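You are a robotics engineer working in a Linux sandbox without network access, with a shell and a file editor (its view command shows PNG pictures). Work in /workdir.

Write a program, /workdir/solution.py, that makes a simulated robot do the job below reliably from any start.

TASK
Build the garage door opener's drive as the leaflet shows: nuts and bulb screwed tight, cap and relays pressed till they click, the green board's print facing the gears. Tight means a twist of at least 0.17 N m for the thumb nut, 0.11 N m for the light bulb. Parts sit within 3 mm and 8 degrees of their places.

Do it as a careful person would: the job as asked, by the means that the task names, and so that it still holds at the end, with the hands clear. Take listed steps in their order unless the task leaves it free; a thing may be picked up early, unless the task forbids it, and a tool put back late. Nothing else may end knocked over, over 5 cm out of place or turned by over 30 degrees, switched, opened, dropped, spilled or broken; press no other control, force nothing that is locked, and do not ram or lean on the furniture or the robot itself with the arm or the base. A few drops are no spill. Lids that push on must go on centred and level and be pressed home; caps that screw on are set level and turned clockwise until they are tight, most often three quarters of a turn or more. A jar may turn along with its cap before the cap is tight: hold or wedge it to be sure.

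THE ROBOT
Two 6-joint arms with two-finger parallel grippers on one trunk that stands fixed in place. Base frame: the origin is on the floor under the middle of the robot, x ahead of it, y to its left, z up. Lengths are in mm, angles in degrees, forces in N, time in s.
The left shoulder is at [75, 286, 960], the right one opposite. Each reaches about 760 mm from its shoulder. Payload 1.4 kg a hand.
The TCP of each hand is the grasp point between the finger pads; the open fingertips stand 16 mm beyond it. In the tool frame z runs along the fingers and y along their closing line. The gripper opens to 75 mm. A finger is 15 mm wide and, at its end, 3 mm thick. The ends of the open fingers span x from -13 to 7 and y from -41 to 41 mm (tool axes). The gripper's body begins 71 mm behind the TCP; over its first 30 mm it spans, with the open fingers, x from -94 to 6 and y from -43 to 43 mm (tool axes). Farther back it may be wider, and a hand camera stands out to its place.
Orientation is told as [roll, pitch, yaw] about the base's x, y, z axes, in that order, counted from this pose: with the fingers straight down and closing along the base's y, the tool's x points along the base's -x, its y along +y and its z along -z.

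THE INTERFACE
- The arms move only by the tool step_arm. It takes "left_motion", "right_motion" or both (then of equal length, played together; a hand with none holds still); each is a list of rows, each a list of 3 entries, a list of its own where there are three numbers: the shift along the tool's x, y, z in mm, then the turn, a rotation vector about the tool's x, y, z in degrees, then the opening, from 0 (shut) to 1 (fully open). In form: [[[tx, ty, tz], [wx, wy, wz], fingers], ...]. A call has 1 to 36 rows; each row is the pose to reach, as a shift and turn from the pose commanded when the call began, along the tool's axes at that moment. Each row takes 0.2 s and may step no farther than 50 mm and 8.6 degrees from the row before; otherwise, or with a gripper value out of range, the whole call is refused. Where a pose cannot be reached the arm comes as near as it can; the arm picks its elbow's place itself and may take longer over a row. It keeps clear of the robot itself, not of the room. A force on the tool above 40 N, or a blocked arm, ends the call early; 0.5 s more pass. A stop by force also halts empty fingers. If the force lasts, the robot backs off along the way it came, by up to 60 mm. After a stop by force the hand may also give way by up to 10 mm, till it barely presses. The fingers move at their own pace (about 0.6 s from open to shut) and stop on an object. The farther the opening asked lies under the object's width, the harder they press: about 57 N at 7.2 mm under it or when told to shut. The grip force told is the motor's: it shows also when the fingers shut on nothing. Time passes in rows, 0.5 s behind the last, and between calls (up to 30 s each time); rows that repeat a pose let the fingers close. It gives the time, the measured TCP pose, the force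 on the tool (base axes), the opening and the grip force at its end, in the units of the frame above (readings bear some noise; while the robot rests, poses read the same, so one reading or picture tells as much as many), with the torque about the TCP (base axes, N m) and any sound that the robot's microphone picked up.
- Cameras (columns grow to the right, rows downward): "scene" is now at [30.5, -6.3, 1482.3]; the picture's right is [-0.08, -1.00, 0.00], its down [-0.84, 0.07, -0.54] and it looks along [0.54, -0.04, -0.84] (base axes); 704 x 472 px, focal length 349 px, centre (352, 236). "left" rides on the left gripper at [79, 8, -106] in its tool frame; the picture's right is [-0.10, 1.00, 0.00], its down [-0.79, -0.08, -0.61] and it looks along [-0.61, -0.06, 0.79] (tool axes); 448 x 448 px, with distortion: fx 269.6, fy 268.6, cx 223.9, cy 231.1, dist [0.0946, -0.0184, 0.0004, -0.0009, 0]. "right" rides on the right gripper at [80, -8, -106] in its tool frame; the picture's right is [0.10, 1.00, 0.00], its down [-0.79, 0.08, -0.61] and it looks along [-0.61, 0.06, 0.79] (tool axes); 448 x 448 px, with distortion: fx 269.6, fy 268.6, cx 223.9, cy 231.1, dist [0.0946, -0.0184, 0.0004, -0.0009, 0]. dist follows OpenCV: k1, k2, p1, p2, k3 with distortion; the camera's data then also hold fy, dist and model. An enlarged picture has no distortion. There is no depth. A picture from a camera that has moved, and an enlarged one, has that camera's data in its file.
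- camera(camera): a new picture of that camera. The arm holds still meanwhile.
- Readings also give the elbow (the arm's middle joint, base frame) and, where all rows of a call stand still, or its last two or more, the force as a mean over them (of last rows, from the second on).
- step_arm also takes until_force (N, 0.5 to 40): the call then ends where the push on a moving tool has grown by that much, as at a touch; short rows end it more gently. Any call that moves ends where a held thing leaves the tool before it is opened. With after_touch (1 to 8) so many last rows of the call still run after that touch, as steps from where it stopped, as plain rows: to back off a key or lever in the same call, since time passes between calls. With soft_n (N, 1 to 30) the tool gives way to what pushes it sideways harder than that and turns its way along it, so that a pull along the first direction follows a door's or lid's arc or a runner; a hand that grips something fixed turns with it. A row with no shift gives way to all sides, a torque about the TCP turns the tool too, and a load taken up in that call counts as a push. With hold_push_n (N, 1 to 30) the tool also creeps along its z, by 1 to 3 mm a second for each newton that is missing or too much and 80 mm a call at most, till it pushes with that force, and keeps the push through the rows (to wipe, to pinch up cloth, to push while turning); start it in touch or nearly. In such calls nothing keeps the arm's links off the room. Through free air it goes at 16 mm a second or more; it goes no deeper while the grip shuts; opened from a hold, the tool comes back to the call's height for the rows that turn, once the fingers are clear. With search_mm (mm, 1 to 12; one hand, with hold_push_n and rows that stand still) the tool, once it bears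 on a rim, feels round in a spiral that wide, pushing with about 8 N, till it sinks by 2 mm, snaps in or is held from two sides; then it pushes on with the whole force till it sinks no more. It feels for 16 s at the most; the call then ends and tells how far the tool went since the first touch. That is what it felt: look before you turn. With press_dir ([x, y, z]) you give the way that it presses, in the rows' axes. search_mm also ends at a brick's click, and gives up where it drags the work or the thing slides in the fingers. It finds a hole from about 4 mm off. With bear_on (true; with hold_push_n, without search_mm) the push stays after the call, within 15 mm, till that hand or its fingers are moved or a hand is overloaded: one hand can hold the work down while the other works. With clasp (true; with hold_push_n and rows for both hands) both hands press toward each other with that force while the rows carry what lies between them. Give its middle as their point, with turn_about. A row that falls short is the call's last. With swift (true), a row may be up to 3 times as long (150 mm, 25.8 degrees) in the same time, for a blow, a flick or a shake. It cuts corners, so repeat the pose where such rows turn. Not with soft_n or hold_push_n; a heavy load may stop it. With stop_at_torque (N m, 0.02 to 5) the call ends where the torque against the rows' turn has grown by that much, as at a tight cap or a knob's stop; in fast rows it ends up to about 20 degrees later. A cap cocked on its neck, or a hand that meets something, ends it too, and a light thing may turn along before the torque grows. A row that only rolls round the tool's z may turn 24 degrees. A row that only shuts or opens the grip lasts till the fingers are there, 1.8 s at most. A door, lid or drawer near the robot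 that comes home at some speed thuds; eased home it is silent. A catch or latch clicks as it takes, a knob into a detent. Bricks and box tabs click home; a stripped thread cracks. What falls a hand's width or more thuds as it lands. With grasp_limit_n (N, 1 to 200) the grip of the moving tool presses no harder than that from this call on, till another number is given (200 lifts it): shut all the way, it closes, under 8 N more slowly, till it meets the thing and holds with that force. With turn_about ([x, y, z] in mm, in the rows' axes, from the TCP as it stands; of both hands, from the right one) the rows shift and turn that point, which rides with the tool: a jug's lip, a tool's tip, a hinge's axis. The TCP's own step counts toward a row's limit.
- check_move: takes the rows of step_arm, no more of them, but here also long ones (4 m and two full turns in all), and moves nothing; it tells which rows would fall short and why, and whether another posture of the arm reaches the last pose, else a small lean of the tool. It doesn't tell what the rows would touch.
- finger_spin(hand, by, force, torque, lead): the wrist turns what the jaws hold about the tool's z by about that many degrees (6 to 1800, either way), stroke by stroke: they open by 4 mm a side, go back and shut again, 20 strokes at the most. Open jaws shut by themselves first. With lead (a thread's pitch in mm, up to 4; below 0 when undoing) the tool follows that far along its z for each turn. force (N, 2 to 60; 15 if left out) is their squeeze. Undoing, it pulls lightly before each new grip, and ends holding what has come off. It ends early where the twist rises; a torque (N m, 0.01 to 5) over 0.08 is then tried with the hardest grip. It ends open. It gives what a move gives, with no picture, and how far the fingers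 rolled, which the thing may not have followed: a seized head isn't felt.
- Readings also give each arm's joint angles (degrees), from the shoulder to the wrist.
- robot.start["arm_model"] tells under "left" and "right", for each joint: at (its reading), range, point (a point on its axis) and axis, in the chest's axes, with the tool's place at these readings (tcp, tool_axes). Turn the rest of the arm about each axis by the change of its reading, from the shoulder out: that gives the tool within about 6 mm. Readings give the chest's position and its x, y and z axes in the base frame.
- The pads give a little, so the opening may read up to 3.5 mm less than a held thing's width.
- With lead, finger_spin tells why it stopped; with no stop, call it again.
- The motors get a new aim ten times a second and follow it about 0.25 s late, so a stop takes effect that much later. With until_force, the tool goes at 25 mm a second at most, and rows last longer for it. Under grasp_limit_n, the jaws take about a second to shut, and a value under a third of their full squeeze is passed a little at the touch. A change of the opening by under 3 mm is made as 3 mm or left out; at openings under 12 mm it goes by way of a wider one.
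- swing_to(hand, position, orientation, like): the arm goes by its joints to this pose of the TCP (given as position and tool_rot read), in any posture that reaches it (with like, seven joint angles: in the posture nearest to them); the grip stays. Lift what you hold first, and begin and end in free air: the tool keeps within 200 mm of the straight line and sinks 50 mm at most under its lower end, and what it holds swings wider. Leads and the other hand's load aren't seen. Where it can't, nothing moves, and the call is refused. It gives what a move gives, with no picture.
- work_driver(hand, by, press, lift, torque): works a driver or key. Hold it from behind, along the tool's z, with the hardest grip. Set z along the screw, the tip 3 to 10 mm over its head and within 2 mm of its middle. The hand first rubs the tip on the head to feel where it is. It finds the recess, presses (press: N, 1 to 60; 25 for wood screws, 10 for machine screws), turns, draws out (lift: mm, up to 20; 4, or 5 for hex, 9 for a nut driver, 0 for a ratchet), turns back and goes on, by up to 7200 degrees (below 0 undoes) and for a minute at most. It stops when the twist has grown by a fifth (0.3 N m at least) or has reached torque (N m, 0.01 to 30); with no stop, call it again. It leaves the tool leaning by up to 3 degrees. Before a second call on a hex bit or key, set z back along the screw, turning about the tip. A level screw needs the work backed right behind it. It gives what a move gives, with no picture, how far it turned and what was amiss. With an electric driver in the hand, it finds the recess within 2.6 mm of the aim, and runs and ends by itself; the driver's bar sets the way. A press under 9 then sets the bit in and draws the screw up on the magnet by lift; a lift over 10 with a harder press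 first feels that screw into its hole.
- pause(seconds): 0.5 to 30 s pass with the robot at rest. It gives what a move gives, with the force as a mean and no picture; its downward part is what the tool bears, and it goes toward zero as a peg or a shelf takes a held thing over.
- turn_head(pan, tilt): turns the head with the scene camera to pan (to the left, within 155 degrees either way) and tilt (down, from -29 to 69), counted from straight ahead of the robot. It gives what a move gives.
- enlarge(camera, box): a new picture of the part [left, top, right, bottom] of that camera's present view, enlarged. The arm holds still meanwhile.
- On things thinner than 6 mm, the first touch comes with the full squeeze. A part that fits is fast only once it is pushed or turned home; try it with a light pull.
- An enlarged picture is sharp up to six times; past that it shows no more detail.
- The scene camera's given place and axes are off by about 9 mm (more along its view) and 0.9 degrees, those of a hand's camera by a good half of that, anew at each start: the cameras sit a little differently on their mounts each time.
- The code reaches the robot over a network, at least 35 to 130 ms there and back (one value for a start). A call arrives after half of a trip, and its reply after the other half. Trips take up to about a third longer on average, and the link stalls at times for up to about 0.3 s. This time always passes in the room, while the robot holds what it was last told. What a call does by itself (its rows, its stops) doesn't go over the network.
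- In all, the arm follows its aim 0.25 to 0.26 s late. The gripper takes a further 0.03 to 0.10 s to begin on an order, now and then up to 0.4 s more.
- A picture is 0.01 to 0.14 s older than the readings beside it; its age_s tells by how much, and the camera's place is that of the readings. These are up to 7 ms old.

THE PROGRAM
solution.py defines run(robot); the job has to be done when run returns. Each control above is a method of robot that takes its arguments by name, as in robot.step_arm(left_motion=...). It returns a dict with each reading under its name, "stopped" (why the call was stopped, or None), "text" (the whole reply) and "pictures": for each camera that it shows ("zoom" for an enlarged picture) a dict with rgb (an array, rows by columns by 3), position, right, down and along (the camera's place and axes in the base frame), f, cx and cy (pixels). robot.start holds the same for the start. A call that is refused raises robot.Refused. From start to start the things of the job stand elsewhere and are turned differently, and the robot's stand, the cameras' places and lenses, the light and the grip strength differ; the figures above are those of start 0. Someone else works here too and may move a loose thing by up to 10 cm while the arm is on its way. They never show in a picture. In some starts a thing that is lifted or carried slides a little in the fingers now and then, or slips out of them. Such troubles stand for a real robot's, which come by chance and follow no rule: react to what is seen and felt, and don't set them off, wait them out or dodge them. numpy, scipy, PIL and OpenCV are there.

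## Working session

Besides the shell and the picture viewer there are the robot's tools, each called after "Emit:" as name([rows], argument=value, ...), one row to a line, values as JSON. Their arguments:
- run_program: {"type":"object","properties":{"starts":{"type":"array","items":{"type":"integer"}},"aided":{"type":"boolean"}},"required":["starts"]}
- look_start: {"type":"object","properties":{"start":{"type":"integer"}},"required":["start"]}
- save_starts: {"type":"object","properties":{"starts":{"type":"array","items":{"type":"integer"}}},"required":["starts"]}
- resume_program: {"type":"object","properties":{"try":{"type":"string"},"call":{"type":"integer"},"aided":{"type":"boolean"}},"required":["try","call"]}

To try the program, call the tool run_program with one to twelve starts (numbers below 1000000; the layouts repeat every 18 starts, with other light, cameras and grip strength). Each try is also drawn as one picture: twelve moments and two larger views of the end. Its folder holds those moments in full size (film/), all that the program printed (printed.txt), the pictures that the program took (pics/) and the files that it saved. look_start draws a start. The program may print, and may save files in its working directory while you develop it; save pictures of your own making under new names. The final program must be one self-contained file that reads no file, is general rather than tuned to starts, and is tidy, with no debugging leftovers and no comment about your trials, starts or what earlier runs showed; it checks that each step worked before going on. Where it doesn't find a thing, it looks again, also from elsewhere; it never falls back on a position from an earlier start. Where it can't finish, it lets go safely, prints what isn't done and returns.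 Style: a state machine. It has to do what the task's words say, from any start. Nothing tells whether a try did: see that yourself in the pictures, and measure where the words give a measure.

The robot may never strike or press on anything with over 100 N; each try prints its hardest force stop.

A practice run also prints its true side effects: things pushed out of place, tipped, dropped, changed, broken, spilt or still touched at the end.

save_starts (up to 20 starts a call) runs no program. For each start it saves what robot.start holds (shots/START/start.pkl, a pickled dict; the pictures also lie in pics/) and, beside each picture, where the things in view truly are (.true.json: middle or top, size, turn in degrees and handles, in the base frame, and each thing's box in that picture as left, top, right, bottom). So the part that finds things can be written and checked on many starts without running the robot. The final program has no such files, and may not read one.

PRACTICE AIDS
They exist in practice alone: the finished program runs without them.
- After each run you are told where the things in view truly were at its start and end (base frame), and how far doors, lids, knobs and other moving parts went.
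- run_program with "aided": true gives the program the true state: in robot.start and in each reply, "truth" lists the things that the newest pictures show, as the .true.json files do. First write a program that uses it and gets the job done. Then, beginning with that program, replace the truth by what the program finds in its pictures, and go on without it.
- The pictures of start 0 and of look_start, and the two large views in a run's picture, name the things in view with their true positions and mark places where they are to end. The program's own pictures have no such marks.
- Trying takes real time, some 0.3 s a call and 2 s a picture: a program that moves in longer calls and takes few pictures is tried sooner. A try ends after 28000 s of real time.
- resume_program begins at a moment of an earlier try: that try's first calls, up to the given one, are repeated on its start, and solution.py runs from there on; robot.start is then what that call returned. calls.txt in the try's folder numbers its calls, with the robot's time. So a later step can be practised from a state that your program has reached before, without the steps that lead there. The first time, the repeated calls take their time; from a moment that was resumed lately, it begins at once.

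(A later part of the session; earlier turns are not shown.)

```bash
cd /workdir; cat src/d_things.py; cat /tmp/b.py; cat /tmp/a.py
```

```text
# ---------------------------------------------------------------------------------------------
# The kit. Parts have their origin in the middle of their underside; the chassis has it on the
# bench, with x toward the motor and y toward the board
# ---------------------------------------------------------------------------------------------
FLOOR = 6.8
BOSS, STUB, CUP, SOCKET = (-45.0, -4.9), (-45.1, -51.8), (26.1, -52.1), (-99.1, 60.5)
STUDS, RELAY_SOCKETS = [(-89.2, -4.8), (-1.0, -4.9)], [(72.15, -52.3), (106.15, -52.3)]
GUIDES = [(-54.2, 72.3), (4.3, 72.3)]
TRAY_TOP = 12.0


def chassis_shape():
    shape = Shape(2.5).box((-125, -85, 0), (125, 85, FLOOR), 0)
    for side in (-1, 1):
        shape.path([(-122, 85 * side, FLOOR), (122, 85 * side, FLOOR)], 0.5)
        shape.box((124 * side - 1, -85, 0), (124 * side + 1, 85, 13.6), 0)
        shape.path([(125 * side, -85, 13.6), (125 * side, 85, 13.6)], 0.4)
    shape.path([(-113.4, -75, 7), (-63.2, -75, 7), (-63.2, -48.9, 7), (-113.4, -48.9, 7)], 0.7, closed=True)
    motor = [(31.9, 30.7, 0.6), (31.9, 44.2, 0), (36, 44.2, 0.6), (36, 96.6, 0.6), (31.9, 96.6, 0), (31.9, 110.1, 0.6)]
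    shape.lathe(motor, (0, 34.9, 46.3), EX).box((44.7, 10.4, FLOOR), (96, 54.2, 20), 0.4)
    shape.spacing = 1.5
    shape.lathe([(4.4, -24, 0), (4.4, 30.7, 0)], (0, 34.9, 46.3), EX).tube((-64, 34.9, 46.3), 38, 9.5, 0, EX)
    shape.box((-75.9, 27.9, FLOOR), (-69.3, 41, 54.6), 0.7)
    for at, outer, inner, top in ((BOSS, 14.86, 9.96, 24.2), (CUP, 20.8, 18, 25.8), (SOCKET, 17, 13.4, 35.15)):
        shape.lathe([(outer, FLOOR, 1), (outer, top, 1)], (*at, 0), bore=inner).ring((*at, top), inner)
    for at in STUDS:
        shape.lathe([(3.9, FLOOR, 1), (3.9, 95.8, 0), (2.9, 97, 1)], (*at, 0))
    shape.lathe([(6.9, FLOOR, 1), (6.9, 39.5, 1), (3.85, 39.5, 0), (3.85, 62.7, 0), (2.8, 63.9, 1)], (*STUB, 0))
    for x, y in RELAY_SOCKETS:
        shape.box((x - 13.66, y - 16.6, FLOOR), (x + 13.66, y + 16.6, 14.2), 0.7)
        for side in (-1, 1):
            shape.box((x + 12.08 * side - 1.58, y - 13.5, 12), (x + 12.08 * side + 1.58, y + 13.5, 21.6), 0)
            shape.box((x - 10.5, y + 15.05 * side - 1.55, 12), (x + 10.5, y + 15.05 * side + 1.55, 21.6), 0)
            shape.path([(x + 13.66 * side, y - 13.5, 21.6), (x + 13.66 * side, y + 13.5, 21.6)])
            shape.path([(x - 10.5, y + 16.6 * side, 21.6), (x + 10.5, y + 16.6 * side, 21.6)])
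    for x, y in GUIDES:
        shape.box((x - 4.1, y - 4.1, FLOOR), (x + 4.1, y + 4.1, 32.6), 0.6)
    return shape


def tray_shape(side, slab=True, holders=True):
    """A tray's slab with the blocks that parts rest on, its holders, or both."""
    shape = Shape(4)
    if slab:
        shape.box((-110, -120, 0), (110, 120, TRAY_TOP), 0.6)
        for x in (-62, -18) if side == 'left' else ():
            shape.box((x - 5, -18, TRAY_TOP), (x + 5, 18, 21), 0)
    shape.spacing = 2
    if holders and side == 'left':
        shape.lathe([(13, TRAY_TOP, 0.5), (13, 29, 0.5)], (-72, 84, 0), bore=6.5)
        for x in (0.5, 72.5):
            shape.lathe([(4.6, TRAY_TOP, 0), (4.6, 21.3, 1)], (x, -84.5, 0))
    elif holders:
        shape.lathe([(20.7, TRAY_TOP, 0.5), (20.7, 27.8, 1)], (78.4, 84.6, 0), bore=14)
        for x, y in itertools.product((-27.2, 27.2), (79.9, 88.6)):
            shape.box((x - 4.6, y - 2.4, TRAY_TOP), (x + 4.6, y + 2.4, 36), 0.3)
    return shape


CHASSIS = chassis_shape()
LEAFLET = Shape(6).box((-214, 0, 0), (214, 3, 303), 0).path(
    [(-214, 0, 0), (214, 0, 0), (214, 0, 303), (-214, 0, 303)], closed=True)
LEAFLET_LEAN = turns(0, -31)
GRIP_POINT = np.array([-0.5, 0.0, 9.0])


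def tilts(*rings):
    """Orientations with the axis tilted: each ring gives a tilt and in how many directions."""
    return [rot(level(360 * k / count) * tilt) for tilt, count in rings for k in range(count)]


def yawed(step, span, *faces):
    return [turns(2, yaw) @ face for yaw in np.arange(0, span, step) for face in faces or [np.eye(3)]]


EITHER_END = tilts((0, 1), (180, 1))
LEANING = tilts((24, 8), (44, 12), (70, 12), (110, 12), (150, 10))


class Kind:
    """A kind of part. It may rest on a flat surface or lean on something. A grip is its azimuth, the width
    there, its point or height on the axis, and a cost. The part fits its place after any turn by spin, and its
    edges repeat after a turn by pitch."""
    face = EZ

    def __init__(self, name, colour, count, shape, grips, rests=EITHER_END, leans=LEANING, spin=15, pitch=0,
                 reversible=False, squeeze=200):
        self.name, self.colour, self.count, self.shape, self.grips = name, colour, count, shape, grips
        self.rests, self.leans, self.pitch, self.reversible, self.squeeze = rests, leans, pitch, reversible, squeeze
        self.round = spin < 90
        self.spins = self.spin(np.arange(0, 360, spin))
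        skin = np.concatenate(list(shape.hulls()))
        self.height, self.width = skin[:, 2].max(), 2 * norm(skin[:, :2]).max()
        self.middle = EZ * self.height / 2
        self.skin = shape.edges[::max(1, len(shape.edges) // 120), :3]

    @property
    def flip(self):
        return pose(turns(0, 180), 2 * self.middle)

    @staticmethod
    def spin(degrees):
        return pose(turns(2, degrees))

    def at(self, R, middle):
        """The pose with this orientation and this middle."""
        return pose(R, middle - R @ self.middle)

    def slant(self, view, X):
        """The cosine of the angle at which the part's face is seen."""
        return unit(apply(inv(X), view.T[:3, 3]) - self.middle) @ self.face

    def telling(self, view, X):
        """How surely a picture shows that the part is this way round (up to 1) or the other (down to -1)."""
        return np.clip((abs(self.slant(view, X)) - 0.15) / 0.45, 0, 1)

    def ways(self, X):
        """The poses that come to the same."""
        return np.array([X, X @ self.flip][:1 + self.reversible])

    def sightings(self, poses, view, stiffness, reach, others):
        """Like search, also trying the teeth at other turns."""
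        reaches = (10, 7, 5, 3) if view.steady else (16, 11, 7, 5, 3)
        matches = search(self.shape, poses, view, stiffness, reach, others, best=4, reaches=reaches)
        if self.pitch:
            poses = [match.X @ self.spin(self.pitch * k / 4) for match in matches[:2] for k in range(4)]
            matches += search(self.shape, poses, view, stiffness, 4, others, reaches=reaches[-4:])
        return sorted(matches, key=lambda match: -match.evidence)


class Marked(Kind):
    """A part whose outline is much the same either way round; only a mark on its face tells."""

    def telling(self, view, X):
        weight, facing = super().telling(view, X), self.slant(view, X) > 0
        if weight == 0:
            return 0.0
        shown = np.clip(self.mark(view, X if facing else X @ self.flip), -0.8, 1)
        debug('mark', self.slant(view, X), shown)
        return weight * (shown if facing else -shown)


class Board(Marked):
    """The printed side carries pieces that are not green: each has a middle, half a width and half a height."""
    face = -EY
    PIECES = [((14, -7.6, 14.3), 7, 7), ((-8, -3.5, 14), 11, 5), ((-14, -2.5, 28), 5, 3.5),
              ((12.8, -4.4, 28.6), 3.6, 3.6), ((0, -0.8, 46), 15, 3.5)]
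    PATCH = np.array([(x, 0, z) for x in np.linspace(-1, 1, 15) for z in np.linspace(-1, 1, 15)])

    @property
    def flip(self):
        return self.spin(180)

    def contrast(self, view, X):
        """How much redder than their surroundings the pieces show; not a number if they are all hidden."""
        redness, contrasts = view.tones()[..., 0].copy(), []
        for (x, y, z), wide, high in self.PIECES:
            top = apply(X, (x, y, z) + 0.6 * self.PATCH * (wide, 0, high))
            around = apply(X, (x, -0.8, z) + self.PATCH * (wide + 3, 0, high + 3))
            if view.sees(top):
                contrasts.append(np.percentile(view.sample(redness, top[None]), 80)
                                 - np.percentile(view.sample(redness, around[None]), 25))
        return np.mean(contrasts) if contrasts else np.nan

    def mark(self, view, X):
        shown = np.nan_to_num((self.contrast(view, X) - 0.27) / 0.1)
        return shown if self.slant(view, X) > 0.5 else max(shown, 0.0)


class Relay(Marked):
    """The top carries a label with a fine rim."""
    LABEL = np.array([6.5, 9.0])

    def mark(self, view, X):
        top, axes = apply(X, 2 * self.middle), X[:3, :2].T
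        near, grain, far = np.array([
            [line_contrast(view, top + side * self.LABEL[k] * axes[k], (self.LABEL[1 - k] - 2) * axes[1 - k], axes[k])
             for k in (0, 1)] for side in (-1, 0, 1)])
        debug('label', np.sort([*near, *far]) * 100, grain * 100)
        return 2 * np.log(np.sort([*near, *far])[2] / (0.012 + 1.5 * grain.mean()) + 1e-3)


class Capacitor(Marked):
    """The top carries pins; the bottom is smooth."""
    DISC = np.array([[(x, y, 61.3) for x in np.arange(-15, 15.1, 0.5)] for y in np.arange(-15, 15.1, 0.5)])

    @property
    def flip(self):
        return pose(turns(0, 180), 61 * EZ)

    def mark(self, view, X):
        tones = view.sample(view.tones(), apply(X, self.DISC)) * (2, 2, 1)
        detail = norm(cv2.GaussianBlur(tones, (0, 0), 1) - cv2.GaussianBlur(tones, (0, 0), 3))
        return 2 * np.log(np.percentile(detail[norm(self.DISC[..., :2]) < 10.5], 97) / 0.07 + 1e-3)


def turned_part(profile, bore=0.0, mouths=(), spacing=1.2):
    shape = Shape(spacing).lathe(profile, bore=bore)
    for radius, height in mouths:
        shape.ring(height * EZ, radius)
    return shape


def gear_shape(count, root, tip, rim, hub, height, bore):
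    hub = turned_part([(hub, rim, 0.6), (hub, height, 1)], bore, [(bore + 0.1, 0), (bore + 0.1, height)])
    return hub.teeth(count, root, tip, 0, rim, bore)


def plate_shape():
    shape = Shape(1.5).box((-59, -16, 0), (59, 16, 5))
    for (x, radius), z in itertools.product(((-44.1, 4.7), (0, 10), (44.1, 4.7)), (0, 5)):
        shape.ring((x, 0, z), radius)
    return shape


def board_shape():
    shape = Shape(1.5).box((-30, -0.8, 0), (30, 0.8, 56))
    shape.box((7, -7.6, 7.5), (21, -0.8, 21.2), 0.8).box((-19, -3.5, 9), (3, -0.8, 19), 0.4)
    shape.box((-19, -2.5, 24.7), (-9, -0.8, 31.6), 0.4).tube((12.8, -0.8, 28.6), 4, 3.6, 0, -EY)
    shape.path([(-14.4, -0.9, 49.4), (-14.4, -0.9, 42.5), (-9.4, -0.9, 42.5)])
    return shape.path([(6.3, -0.9, 49.4), (6.3, -0.9, 42.5)])


def bulb_shape():
    neck = [(9.6, 0, 0.7), (13.2, 3.7, 0), (13.2, 21.9, 0.7), (15.86, 32, 0), (19.5, 41.8, 0)]
    return turned_part(neck, spacing=1.5).ball(53.07, 22.5, -30)


BUSHING = Kind(
    'bushing', 'orange', 2,
    turned_part([(9, 0, 1), (9.5, 0.5, 0.5), (9.5, 12.5, 0.6), (13, 12.5, 1), (13, 16.6, 0.5), (12.5, 17.1, 1)], 6.5,
                [(7.15, 0), (7.35, 17.1)]),
    [(0, 26, 16, 0), (0, 26, 18.5, 1), (0, 19, 2, 1), (0, 19, -0.5, 2)], EITHER_END + tilts((74, 18)))
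SHAFT = Kind(
    'shaft', 'light', 1,
    turned_part([(4.9, 0, 1.5), (6, 1.1, 0.5), (6, 20.4, 0.5), (9, 20.4, 1), (9, 30.4, 1), (6, 30.4, 1), (6, 102.5, 1),
                 (4.45, 104, 1.5)], spacing=1.5),
    [(0, 12, 80, 0), (0, 12, 94, 0.5), (0, 12, 48, 1)], tilts((0, 1), (92, 36)), tilts((6, 4), (82, 24)))
DRIVE_GEAR = Kind(
    'drive gear', 'light', 1, gear_shape(32, 26.1, 29, 14.1, 12.5, 28.1, 6.4),
    [(0, 25, 26.5, 0), (0, 25, 28.5, 1), (0, 58, 3, 4)], leans=tilts((19, 12), (90, 12), (145, 12)), pitch=11.25)
LIMIT_GEAR = Kind(
    'limit gear', 'orange', 1, gear_shape(18, 14.1, 17, 10, 8.5, 21.8, 4.25),
    [(0, 17, 22.5, 0), (0, 34, 11, 3), (0, 34, 1, 4)], pitch=20)
SPROCKET = Kind(
    'sprocket', 'dark', 1, gear_shape(8, 14.1, 20, 4.1, 10.8, 16, 6.55), [(0, 21.6, 17, 0), (0, 40, -1, 6)], pitch=45)
SPACER = Kind(
    'spacer', 'dark', 2, turned_part([(7.95, 0, 1), (7.95, 70, 1)], 4.4, [(4.4, 0), (4.4, 70)], 1.5),
    [(0, 16, 60, 0), (0, 16, 45, 1), (0, 16, 20, 2)], tilts((0, 1), (90, 30)), tilts((78, 24)), reversible=True)
PLATE = Kind(
    'plate', 'blue', 1, plate_shape(), [(0, 32, 5, 0), (0, 32, 7, 1), (0, 32, (-42, 0, 5), 8), (0, 32, (42, 0, 5), 8)],
    yawed(7.5, 180), yawed(15, 360, turns(1, 7)), spin=180, reversible=True)
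NUT = Kind(
    'thumb nut', 'light', 2,
    turned_part([(8, 0, 1), (8, 4, 0.6)], 4.3, [(5, 0), (4.6, 14)]).teeth(24, 11.5, 12.5, 4, 14, 4.3, pointed=True),
    [(0, 25, 12.5, 0), (0, 25, 16, 1.5), (0, 25, 3, 1.5)], EITHER_END + tilts((90, 18)), pitch=15)
CAP = Kind(
    'cap', 'red', 1, turned_part([(10, 0, 1), (10, 9, 0.5), (10, 11.5, 1), (8, 13.55, 1)], mouths=[(6.3, 0)]),
    [(0, 20, 13, 0), (0, 20, 15.5, 1.5), (0, 20, 1, 0.5), (0, 20, -2, 2)], EITHER_END + tilts((90, 18)))
BOARD = Board(
    'board', 'green', 1, board_shape(),
    [(azimuth, 60, height, cost) for azimuth in (90, 270) for height, cost in ((47, 0), (53, 1.5), (36, 1), (15, 3))]
    + [(azimuth, 1.6, (x, 0, 50), 2 + abs(x) / 10) for azimuth in (0, 180) for x in (-18, 0, 18)]
    + [(azimuth, 14, (14, -10.7, 14.3), 25) for azimuth in (90, 270)],
    yawed(12, 360), yawed(20, 360, turns(0, -90)), spin=360)
CAPACITOR = Capacitor(
    'capacitor', 'light', 1,
    turned_part([(16, 0, 1), (17.5, 1.5, 1), (17.5, 59.3, 0.7), (16.3, 60, 0), (16.3, 61.3, 1)], spacing=1.5).tube(
        61.3 * EZ, 8, 0.1, widest=8),
    [(0, 35, 48, 0), (0, 35, 32, 0.5), (0, 35, 16, 1)], tilts((0, 1), (90, 30)), tilts((20, 8), (74, 20), (106, 20)))
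RELAY = Relay(
    'relay', 'yellow', 2, Shape().bevelled_box((-10, -13, 0), (10, 13, 30), 1.2),
    [(azimuth, width, height, cost) for azimuth, width in ((0, 26), (90, 20))
     for height, cost in ((23, 0), (28, 1), (7, 0.5), (2, 1.5))],
    yawed(15, 180, turns(1, 90), turns(0, 90), np.eye(3)),
    yawed(20, 360, turns(1, 66), turns(0, 25) @ turns(1, 90)), spin=180)
BULB = Kind(
    'bulb', 'light', 1, bulb_shape(), [(0, 45, 53, 0), (0, 26.4, 12, 2)], tilts((0, 1), (79, 30)),
    tilts((10, 5), (66, 16), (92, 16)), squeeze=25)
KINDS = [PLATE, BOARD, RELAY, CAP, LIMIT_GEAR, BUSHING, DRIVE_GEAR, BULB, CAPACITOR, SPACER, SPROCKET, SHAFT, NUT]


class Step:
    """A part and its seat in the chassis. On its way down it has to find a close fit at each of its gates, so many
    mm over the seat. One that is pressed (with click N at most) or screwed home first comes to rest so high.
    A hidden seat lies behind the gears for the camera of the hand that brings the part."""

    def __init__(self, name, kind, at, height, *gates, rest=0.0, click=0, thread=None, hidden=False):
        self.name, self.kind, self.seat, self.hidden = name, kind, pose(at=(*at, height)), hidden
        self.gates, self.entry, self.rest, self.click, self.thread = gates, gates[0], rest, click, thread


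Thread = collections.namedtuple('Thread', 'lead tight squeeze')     # mm a turn, N m, N
NUT_THREAD, BULB_THREAD = Thread(1.25, 0.17, 44), Thread(3.6, 0.11, 14)
STEPS = [
    Step('lower bushing', BUSHING, BOSS, 12.0, 12.3),
    Step('shaft', SHAFT, BOSS, 8.8, 20.4),
    Step('limit gear', LIMIT_GEAR, STUB, 39.7, 24.2),
    Step('drive gear', DRIVE_GEAR, BOSS, 39.5, 73.3),
    Step('first spacer', SPACER, STUDS[0], FLOOR, 90.2),
    Step('second spacer', SPACER, STUDS[1], FLOOR, 90.2),
    Step('plate', PLATE, BOSS, 76.8, 36.0, 20.2),
    Step('upper bushing', BUSHING, BOSS, 69.3, 43.5, 11.6),
    Step('first thumb nut', NUT, STUDS[0], 81.8, 15.2, rest=8.0, thread=NUT_THREAD),
    Step('second thumb nut', NUT, STUDS[1], 81.8, 15.2, rest=8.0, thread=NUT_THREAD),
    Step('sprocket', SPROCKET, BOSS, 86.4, 26.4),
    Step('cap', CAP, BOSS, 102.5, 10.3, rest=4.0, click=17),
    Step('board', BOARD, np.mean(GUIDES, 0), FLOOR, 25.8, hidden=True),
    Step('capacitor', CAPACITOR, CUP, FLOOR, 19.0),
    Step('first relay', RELAY, RELAY_SOCKETS[0], 15.4, 6.2, rest=2.0, click=27),
    Step('second relay', RELAY, RELAY_SOCKETS[1], 15.4, 6.2, rest=2.0, click=27),
    Step('bulb', BULB, SOCKET, 16.4, 18.8, rest=9.5, thread=BULB_THREAD, hidden=True),
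]


# ---------------------------------------------------------------------------------------------
# The hand, in the tool's axes
# ---------------------------------------------------------------------------------------------
FULLY_OPEN = 75.0
FINGER = np.array([  # z, the back edge's x, and how far the inner and outer face lie beyond the pad
    (16, -4, 0.5, 2.5), (14.5, -6.3, 0.15, 2.75), (-13, -30.2, 1.1, 7.8), (-45, -56, 3, 21.3), (-65, -72, 3, 27.5)])
FINGER_FRONT = 6.5
FINGERTIP = np.array([4.0, 0.0, 16.0])


def finger_section(z):
    return [np.interp(-z, -FINGER[:, 0], column) for column in FINGER[:, 1:].T]


def finger_outline():
    """Edges of the open fingers as the hand's camera sees them."""
    shape = Shape(1.0)
    for side in (-1, 1):
        def corners(*points):
            return [(x, side * (FULLY_OPEN / 2 + y), z) for x, y, z in points]
        shape.path(corners(*[(FINGER_FRONT, outer, z) for z, _, _, outer in FINGER[1:]]))
        shape.path(corners((-6.3, 0.15, 14.5), (-36.75, 1.4, -20.5)))
        shape.path(corners((5, 0.75, 16), (-4, 0.55, 16)), 3)
        shape.path(corners((FINGER_FRONT, 0.3, 0), (FINGER_FRONT, 3.05, -45)), 0.3)
    return shape


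def finger_solids(gap):
    """What hides things from the hand's camera."""
    shape = Shape().box((-100, -70, -100), (8, 70, -60), 0)
    levels = [16.5, 9, 0, -12, -26, -42, -60]
    for side, (far, near) in itertools.product((-1, 1), zip(levels, levels[1:])):
        back, _, outer = finger_section(near)
        low, high = sorted([side * (gap / 2 + 0.6), side * (gap / 2 + outer + 1)])
        shape.box((back - 0.5, low, near), (FINGER_FRONT + 0.5, high, far), 0)
    return shape


def hand_solids(gap):
    """What hides things from other cameras."""
    return finger_solids(gap).box((68, -18, -128), (94, 18, -100), 0).tube((-44, 0, -290), 190, 48)


def hand_spheres(gap, shut=None, margin=0.0):
    """Spheres that cover fingers, gripper, camera and wrist: rows of x, y, z and radius. The fingers may be
    covered at a second gap as well, and the body with a margin."""
    rows = [(x, y, -88, 22) for x in (-76, -44, -12) for y in (-40, 0, 40)]
    rows += [(-92, y, -82, 20) for y in (-25, 0, 25)]
    rows += [(-44, 0, -130, 45), (-44, 0, -180, 45), (-44, 0, -240, 52), (84, 0, -112, 26), (45, 0, -125, 18)]
    for side, z in itertools.product((-1, 1), (14.5, 10, 4.5, -2, -10, -20, -33, -48, -63)):
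        back, inner, outer = finger_section(z)
        radius = max(1.5, (outer - inner) / 2)
        count = int(np.clip((FINGER_FRONT - back) / (2.2 * radius), 3, 5))
        for x in np.linspace(back + 0.8 * radius, FINGER_FRONT - 0.8 * radius, count):
            rows.append((x, side * (gap / 2 + inner + radius), z, radius))
            if shut is not None and z > -40:
                rows.append((x, side * (shut / 2 + inner + radius), z, radius))
    rows = np.array(rows)
    rows[:, 3] += np.interp(rows[:, 2], (-90, -20), (margin, 0))
    return rows
from ld import *
import re
np.set_printoptions(precision=1,suppress=True,linewidth=200)
ims=[]
for f in sorted(glob.glob('/workdir/runs/026_*/log.txt')):
    r=f.split('/')[3]; L=open(f).read(); calls=[int(l.split()[0]) for l in open(f.replace('log','calls')) if 'enlarge' in l]
    job=state(r,int(re.search(r'CARRY board t=\d+ call=(\d+)',L)[1])); w=job.world; out=[r]
    for name in ('board','capacitor'):
        c=int(re.search(rf'LOCATE {name} t=\d+ call=(\d+)',L)[1]); c=[k for k in calls if k>c][2]
        v=raw(r,c,True); v.T=w.correction@v.T
        ch=w.refit_chassis(w.chassis.X,v); v.T=w.chassis.X@inv(ch)@v.T
        X=w.seat(job.step); mid=apply(X,BOARD.middle); v.obstacles=w.in_the_way(v,mid)
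        k=BOARD.sightings([X],v,recentred(spread(2.5,2),X[:3,3]-mid),8*v.scale(mid),v.obstacles)[0]
        out+=[name,round(k.score,2),int(k.count),'tell',round(float(BOARD.telling(v,k.X)),2),'con',round(float(BOARD.contrast(v,k.X)),2),np.array(job.misplaced(job.on_axis(v,k.X))),'|']
    print(*out,round(v.scale(mid),2)); ims.append(crop(v,mid,55,260,.8,[(BOARD.shape,k.X)]))
sheet(ims,6)
from ld import *
import re
np.set_printoptions(precision=2,suppress=True,linewidth=200)
def levels(v,X):
    red=v.tones()[...,0].copy(); out=[]
    for (x,y,z),w,h in BOARD.PIECES:
        top=apply(X,(x,y,z)+.6*BOARD.PATCH*(w,0,h)); around=apply(X,(x,-.8,z)+BOARD.PATCH*(w+3,0,h+3))
        out.append((np.percentile(v.sample(red,top[None]),(30,80))-np.percentile(v.sample(red,around[None]),25)) if v.sees(top) else [np.nan]*2)
    return np.array(out)
T=[BOARD.at(R,BOARD.middle) for R in turns(1,[0,90,180,270])]
rows=[]
for f in sorted(glob.glob('/workdir/runs/02[36]_*/log.txt')):
    r=f.split('/')[3]; L=open(f).read().split('\n'); on=False; job=None
    for i,l in enumerate(L):
        if re.match('[A-Z_]+ ',l):
            on=l.split()[1]=='board'; st=l.split()[0]
            if on and job is None:
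                c0=int(l.split('call=')[1].split()[0]); job=state(r,min(states(r),key=lambda c:abs(c-c0)))
        m=re.search(r'#(\d+) sight . ([\d.]+) (\d+)',l)
        if on and m and ('mark' in L[i+1] or st=='VERIFY'):
            d,v=pic_of(r,int(m[1])); X=d['X']
            if BOARD.slant(v,X)<0: X=X@BOARD.flip
            w=job.world; b=[t for t in w.loose if t.kind is BOARD]
            v.obstacles=w.in_the_way(v,apply(X,BOARD.middle),b[0] if b else None)+[(finger_solids(d['gap']),d['tool'])]
            rows.append((r,int(m[1]),st,BOARD.slant(v,X),np.array([levels(v,X@t) for t in T])))
pickle.dump(rows,open('/tmp/board2.pkl','wb'))
import warnings; warnings.simplefilter('ignore')
for name,k in (('p30',0),('p80',1)):
    C=np.array([np.nanmean(r[4][...,k],1) for r in rows]); ok=np.array([r[3]>.45 and np.isfinite(r[4][0,:,0]).sum()>2 for r in rows]); front=np.array([np.nanmean(r[4][0,:,1])>.3 for r in rows])
    print(name,'front',(ok&front).sum(),'right',np.nanpercentile(C[ok&front,0],[0,5,50,100]),'others',np.nanpercentile(np.nanmax(C[ok&front,1:],1),[0,50,95,100]),'lead',np.nanpercentile(C[ok&front,0]-np.nanmax(C[ok&front,1:],1),[0,2,10,50]))
    print('   back',(ok&~front).sum(),np.nanpercentile(np.nanmax(C[ok&~front],1),[50,95,100]))
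```

```bash
cd /workdir; sed -n 300,385p src/j_job.py; cat src/g_hand.py
```

```text
            debug('hidden', shown, free)
            return 0.0
        swung = [([turned(X, axis * a, point)], 3, -0.01) for a in (-8, -4, 4, 8)]
        match = hand.sight(kind, view, X, others, 2.5, 3, swung if thorough else ())
        if match.score < 0.5:
            swung = [([turned(X, axis * a, point) for a in range(-60, 61, 10)], 8, -0.04)]
            match = max(match, hand.sight(kind, view, X, others, 6, 6, swung), key=lambda m: m.evidence)
        if match.score < SEEN - 0.05:
            raise Trouble('the part is not to be seen in the fingers')
        seen = self.way_round(view, match.X, X)
        hand.held.X = inv(hand.tool) @ seen
        if kind.round:
            self.spin = self.spin @ kind.spin(heading((inv(X) @ seen)[:3, 0]))
        ends = [0 * EZ, kind.height * EZ] if kind.round else kind.skin
        return norm(apply(seen, ends) - apply(X, ends)).max()

    def inspect(self):
        hand = self.hand
        self.check_hold(hand, thorough=True)
        ways = self.kind.ways(hand.held.X)
        costs, shorts = seating(self.world, hand, self.step, self.kind.spins @ inv(ways)[:, None], self.width)
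        way, spin = best = np.unravel_index(np.argmin(costs), costs.shape)
        debug('seat cost', costs[best], shorts[best], 'held', hand.held.X[:3, 3], hand.held.X[:3, 2])
        if costs[best] >= NEVER:
            self.plan.disappoint(hand, self.family)
        if costs[best] > 2 * HANDOVER_COST and self.handovers < self.HANDOVERS_PER_PICK:
            self.offer = self.plan.handover(hand, inv(hand.held.X), self.width)
            if self.offer.cost + HANDOVER_COST < min(costs[best], NEVER):
                return State.HANDOVER
        if costs[best] >= NEVER:
            return State.SET_DOWN
        hand.held.X, self.spin, self.short = ways[way], self.kind.spins[spin], shorts[best]
        return State.CARRY if self.insertions < 3 else State.SET_DOWN

    def handover(self):
        giver, taker, handover = self.hand, self.plan.other(self.hand), self.offer
        self.park(taker)
        self.plan.count_try(taker, handover.family)
        self.travel(giver, handover.giving)
        if self.check_hold(giver) > 6:
            return State.INSPECT
        self.handovers += 1
        X = giver.tool @ giver.held.X
        taker.set_gap(max(handover.width + 14, 55))
        self.travel(taker, X @ handover.G @ pose(at=-HOVER * EZ))
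        taker.retreat = taker.tool
        for back, shift in ((HOVER, 6.0), (28, 3.0)):
            if back < HOVER:
                taker.set_gap(max(handover.width + 14, 40))
                taker.glide(X @ handover.G @ pose(at=-back * EZ))
            fingers = [(finger_solids(giver.gap), X @ inv(giver.held.X))]
            match = taker.sight(self.kind, taker.look_at(self.kind, X, 6 + 3 * shift), X, fingers, shift, 1.5)
            if match.score < SEEN - 0.05:
                raise Trouble('the other hand does not see the part')
            X = match.X
        taker.set_gap(max(handover.width + 9, 16))
        self.close_on(taker, X, handover, -(X @ handover.G)[:3, 2])
        giver.held, giver.retreat, taker.retreat, self.hand = None, giver.tool @ pose(at=-50 * EZ), None, taker
        giver.set_gap(max(giver.gap + 10, 16))
        giver.back_off()
        self.park(giver)
        return State.INSPECT

    def put_down(self, hand):
        T = resting_place(self.world, hand)
        self.travel(hand, shifted(T, HOVER * EZ))
        hand.retreat = hand.tool
        hand.follow(hand.line(shifted(T, -3 * EZ)), 8, within=4)
        self.world.loose.append(Thing(self.kind.shape, T @ hand.held.X, self.kind))
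        self.let_go(hand)

    def set_down(self):
        self.put_down(self.hand)
        raise Trouble('the part has been put down to be taken anew')

    def let_go(self, hand):
        """Takes off any push, opens the fingers and lifts them clear."""
        hand.relax()
        hand.set_gap(max(self.width + 7, 15))
        hand.held = None
        hand.back_off()

    # Seating it

    def over_seat(self, height, aside=(0, 0, 0), turn=(0, 0, 0)):
        """The tool's pose that has the held part so high over its seat, and so far off it in the chassis' axes."""
# ---------------------------------------------------------------------------------------------
# A hand: it moves by joint aims that make up for friction, and pushes by aiming past its place
# ---------------------------------------------------------------------------------------------
def chassis_from_near(view, X, doubt, others):
    """Fits the chassis in the picture of a hand whose place is in doubt by about so many millimetres."""
    eye, stiffness = view.T[:3, 3], spread(doubt, doubt / 4)
    ray = unit(X[:3, 3] - eye)
    tries = itertools.product(range(-3, 4), range(-2, 3)) if doubt > 10 else [(0, 0)]
    poses = [turned(shifted(X, 0.75 * doubt * farther * ray), doubt / 7 * roll * ray, eye) for farther, roll in tries]
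    match = search(CHASSIS, poses, view, stiffness, 3.5 * doubt, others, best=5, turning=True)[0]
    return fit(CHASSIS, match.X, [view], match.X, stiffness, (5, 3, 3), others)


class Hand:
    ROW_SHIFT, ROW_TURN, ROWS = 46.0, 8.0, 36

    def __init__(self, robot, side):
        self.robot, self.side = robot, side
        self.linkage = Linkage(robot.start, side)
        self.calibration = Calibration(self.linkage)
        self.opening, self.squeeze = 1.0, 200
        self.sag = np.zeros(6)
        self.sounds, self.held, self.retreat = '', None, None
        self.note(robot.start)
        self.aim = None
        self.lens = robot.start['pictures'][side]
        self.mount = inv(self.read_pose) @ View(self.lens).T
        outward = 1 if side == 'left' else -1
        self.home = pose(aim(40 * outward, 0), (190, 510 * outward, 960))

    def note(self, reply):
        self.reply = reply
        self.read_pose = pose(from_rpy(reply[self.side + '_tool_rot']), reply[self.side + '_position'])
        q = self.linkage.angles(reply[self.side + '_joint angles'])
        miss = difference(self.read_pose, self.linkage.forward(q))
        self.q = q + np.clip(np.linalg.lstsq(self.linkage.jacobian(q), miss, rcond=1e-4)[0], -0.5, 0.5)
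        self.gap = reply[self.side + '_finger_gap']
        self.sounds += ' '.join(line for line in reply['text'].splitlines() if 'sound' in line or 'heard' in line)

    @property
    def tool(self):
        return self.calibration.tool(self.q)

    def joints(self, T):
        return self.calibration.joints(T)

    # Moving

    def swing(self, T):
        """Goes by the robot's own means to a pose as the joints read it, which makes the aim known."""
        self.note(self.robot.swing_to(hand=self.side, position=T[:3, 3].tolist(),
                                      orientation=[float(a) for a in to_rpy(T[:3, :3])]))
        self.aim = self.linkage.inverse(T)

    def play(self, aims, **options):
        """Sends joint aims as rows, with more rows between them where a step would be too long."""
        if self.aim is None:
            self.swing(self.read_pose)
        aims = np.r_[[self.aim], aims]
        poses = self.linkage.forward(aims)
        steps = difference(poses[1:], poses[:-1])
        parts = np.ceil(np.maximum(norm(steps[:, :3]) / self.ROW_SHIFT, norm(steps[:, 3:]) / self.ROW_TURN) + 1e-6)
        aims = np.concatenate([np.linspace(a, b, int(n) + 1)[1:] for a, b, n in zip(aims, aims[1:], parts)])
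        for batch in np.array_split(aims, (len(aims) - 1) // self.ROWS + 1):
            relative = inv(self.linkage.forward(self.aim)) @ self.linkage.forward(batch)
            rows = [[T[:3, 3].tolist(), rotvec(T).tolist(), self.opening] for T in relative]
            self.note(self.robot.step_arm(**{self.side + '_motion': rows}, **options))
            self.aim = batch[-1]
            if self.reply['stopped']:
                self.aim = None
                raise Trouble(f'the {self.side} arm was stopped: {self.reply["stopped"]}')

    def turn(self, aims, torque):
        """Turns what the fingers hold, and tells whether it resisted with that torque. It may slip in them."""
        try:
            self.play(aims, stop_at_torque=torque)
        except Trouble:
            if 'torque' not in self.reply['stopped'] and 'left the tool' not in self.reply['stopped']:
                raise
        return 'torque' in (self.reply['stopped'] or '')

    def trail(self, path):
        """The aims that drag the sticky joints along a path of joint angles."""
        lead = np.zeros(6) if self.aim is None else np.clip(self.aim - self.q - self.sag, -FRICTION, FRICTION)
        aims = []
        for q, step in zip(path, np.diff(np.r_[[self.q], path], axis=0)):
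            lead = np.clip(lead + 4 * step, -FRICTION, FRICTION)
            aims.append(q + lead + self.sag)
        return np.array(aims)

    def paced(self, path, pace):
        """One posture for each row along a path, starting and ending gently; pace is mm a row at most."""
        path = np.r_[[self.q], path]
        poses = self.linkage.forward(path)
        steps = difference(poses[1:], poses[:-1])
        lengths = [norm(steps[:, :3]), 5.5 * norm(steps[:, 3:]), 4 * abs(np.diff(path, axis=0)).max(1)]
        way = np.r_[0, np.cumsum(np.max(lengths, 0) + 1e-6)]
        speed = np.ones(int(way[-1] / pace) + 4)
        speed = np.minimum(speed, np.minimum(np.arange(len(speed)) + 1, np.arange(len(speed), 0, -1) * 0.7 - 0.4) / 3)
        done = np.cumsum(speed) / speed.sum() * way[-1]
        return np.stack([np.interp(done, way, column) for column in path.T], -1)

    def follow(self, path, pace=38, within=1.6):
        """Goes along a path of postures, and makes sure that it has arrived within so many degrees."""
        if not np.isfinite(path).all():
            raise Trouble(f'the {self.side} arm cannot reach that far')
        self.play(self.trail(self.paced(path, pace)))
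        debug_follow(self, path[-1])
        if abs(self.q - path[-1]).max() > within:
            self.swing(self.read_pose)
            if abs(self.q - path[-1]).max() > within + 2:
                raise Trouble(f'the {self.side} arm has fallen short')

    def line(self, T, start=None):
        """The postures along the straight way to a pose."""
        start = self.tool if start is None else start
        return self.joints(np.array([nudged(start, t * difference(T, start)) for t in np.linspace(0, 1, 9)[1:]]))

    def glide(self, T, pace=20):
        """Goes straight to a pose, and learns from where it comes to rest unless that tells of a touch."""
        path = self.line(T)
        self.follow(path, pace)
        if norm(difference(T, self.tool)[:3]) < 5:
            self.sag = np.clip(self.sag + 0.15 * (path[-1] - self.q), -0.35, 0.35)

    def settle(self, T, within=0.9):
        """Corrects the joints that have stuck short of a pose."""
        goal = self.joints(T)
        if norm(difference(T, self.tool)[:3]) > within and np.isfinite(goal).all():
            miss = goal - self.q
            pulling = np.sign(miss) == np.sign(self.aim - self.q - self.sag)
            aims = np.where(pulling, self.aim + miss, goal + self.sag + np.sign(miss) * FRICTION)
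            self.play([np.where(abs(miss) > 0.1, aims, self.aim)])

    def relax(self):
        """Takes off any push."""
        if self.aim is None:
            self.swing(self.read_pose)
        elif abs(self.aim - self.q - self.sag).max() > 1:
            self.play(np.linspace(self.aim, self.q + self.sag, 4)[1:])

    def back_off(self):
        """Goes straight back to where it last was free, or as far that way as it reaches."""
        if self.retreat is not None:
            self.relax()
            path, self.retreat = self.line(self.retreat), None
            path = path[np.isfinite(path).all(1)]
            if len(path):
                self.follow(path, 14, within=3)

    def pushing(self, q, point, force):
        """How far the aim must lie past the posture q to push down with a force at a point."""
        J = self.linkage.jacobian(q)
        torque = cross(point - self.calibration.tool(q)[:3, 3], -force * EZ) / 1000
        return (-force * J[2] / 1000 / DEG + J[3:].T @ torque) / STIFFNESS

    def bear_down(self, poses, point, force):
        """Goes through these poses at the height where the tool is, while it pushes down at a point."""
        path = self.joints(shifted(poses, (self.tool[2, 3] - poses[0, 2, 3]) * EZ))
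        if not np.isfinite(path).all():
            path = np.tile(self.q, (len(poses), 1))
        lead = np.clip(4 * np.diff(np.r_[path[:1], path], axis=0), -FRICTION, FRICTION)
        aims = path + lead + self.sag + self.pushing(self.q, point, force)
        self.play([(self.aim + aims[0]) / 2, *aims])

    def hears_click(self, T, point, most):
        """Pushes down at a point from about this pose, ever harder up to a force, till something clicks or slips."""
        for force in range(7, most + 1, 5):
            if 'snap' in self.sounds or 'click' in self.sounds or norm((self.tool - T)[:2, 3]) > 5:
                break
            self.bear_down(np.array([T] * 4), point, force)
            debug('press', force, (self.tool - T)[:3, 3], self.sounds, self.reply[self.side + '_contact_force'])
        return 'snap' in self.sounds or 'click' in self.sounds

    # The fingers

    def set_gap(self, gap, **options):
        self.opening = float(np.clip(gap / FULLY_OPEN, 0, 1))
        self.note(self.robot.step_arm(**{self.side + '_motion': [[[0, 0, 0], [0, 0, 0], self.opening]]}, **options))

    def grip(self, squeeze, width):
        """Shuts the fingers, and checks by their gap that they hold something of this width."""
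        self.set_gap(0, **({} if squeeze == self.squeeze else dict(grasp_limit_n=squeeze)))
        self.squeeze = squeeze
        if self.gap > width + 1:
            self.note(self.robot.pause(seconds=1))
        if not max(width - 7, 0.3) < self.gap < width + 1.2:
            raise Trouble('the fingers did not close on the part')

    def spheres(self):
        return hand_spheres(self.gap)

    # The camera

    def look(self, point=None, radius=0.0):
        """A picture of all the camera sees, or of so much around a point."""
        size = np.array(self.lens['rgb'].shape[1::-1])
        box = [0, 0, *map(int, size)]
        if point is not None:
            local = apply(inv(self.tool @ self.mount), point + radius * np.r_[np.eye(3), -np.eye(3)])
            uv = local[:, :2] / np.maximum(local[:, 2:], 20)
            square = np.minimum(np.sum(uv ** 2, 1, keepdims=True), 1.5)
            k1, k2 = self.lens['dist'][:2] if 'dist' in self.lens else (0, 0)
            distorted = uv * (1 + k1 * square + k2 * square ** 2)
            box = zoom_box(distorted * self.lens['f'] + (self.lens['cx'], self.lens['cy']), size)
        view = View(self.robot.enlarge(camera=self.side, box=box)['pictures']['zoom'], steady=False)
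        view.T = self.tool @ self.mount
        return view

    def look_around(self, point=None, radius=0.0, wood=None):
        """A picture in which to look for parts as in the scene camera's, with the fingers masked."""
        view = self.look(point, radius)
        view.steady, view.wood, view.free = True, wood, 1 - view.silhouette(*self.in_the_way()[0], 3)
        return view

    def in_the_way(self):
        return [(finger_solids(self.gap), self.tool)]

    def find_fingers(self):
        """Learns how the camera sits on the hand, from the open fingers' outline."""
        view = self.look()
        match = search(finger_outline(), [self.tool], view, spread(6, 0.5), 55, reaches=(20, 14, 10, 7, 5, 3))[0]
        debug(self.side, 'fingers', round(match.score, 2), difference(inv(match.X) @ view.T, self.mount))
        if match.score > 0.65:
            self.mount = inv(match.X) @ view.T
        return match.score > 0.65

    def look_at(self, kind, X, margin):
        return self.look(apply(X, kind.middle), np.hypot(kind.width, kind.height) / 2 + margin)

    def sight(self, kind, view, X, others, shift=3.0, turn=4.0, rivals=()):
        """Fits a part that is about at X, or else in a rival pose. Rivals come in groups: their poses, how
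        far they may be tilted, and a bonus to their score."""
        middle, matches, view.obstacles = apply(X, kind.middle), [], others + self.in_the_way()
        for poses, tilt, bonus in [([X], turn, 0), *rivals]:
            stiffness = recentred(spread(shift, (tilt, tilt, max(tilt, turn))), X[:3, 3] - middle)
            match = kind.sightings(poses, view, stiffness, 2.5 * shift * view.scale(middle), view.obstacles)[0]
            matches.append((match.evidence + bonus * match.count ** 0.5, match))
        match = max(matches, key=lambda entry: entry[0])[1]
        debug_sight(self, kind, view, match, X)
        return match

    def take_bearings(self, world, doubt=4.0):
        """Learns from the chassis where the hand truly is. Tells whether enough of it was to be seen."""
        view, chassis = self.look(), world.chassis.X
        others = self.in_the_way() + [(thing.shape, thing.X) for thing in [*world.placed.values(), *world.loose]]
        others += [(self.held.shape, self.tool @ self.held.X)] if self.held else []
        for doubt, least in ((doubt, 0.55), (max(12.0, 1.5 * doubt), 0.6)):
            match = chassis_from_near(view, chassis, doubt, others)
            debug_bearings(self, view, match, difference(chassis @ inv(match.X) @ self.tool, self.tool))
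            if match.count < (90 if self.calibration.sightings else 600):
                break
            if match.score > least:
                self.set_right(chassis @ inv(match.X), match)
                return True
        return False

    def set_right(self, move, match):
        """Takes in that the tool is truly where this move takes it, as far as that match can tell."""
        information = recentred(match.information, self.tool[:3, 3] - match.X[:3, 3])
        self.calibration.learn(self.q, move @ self.tool, information)
```

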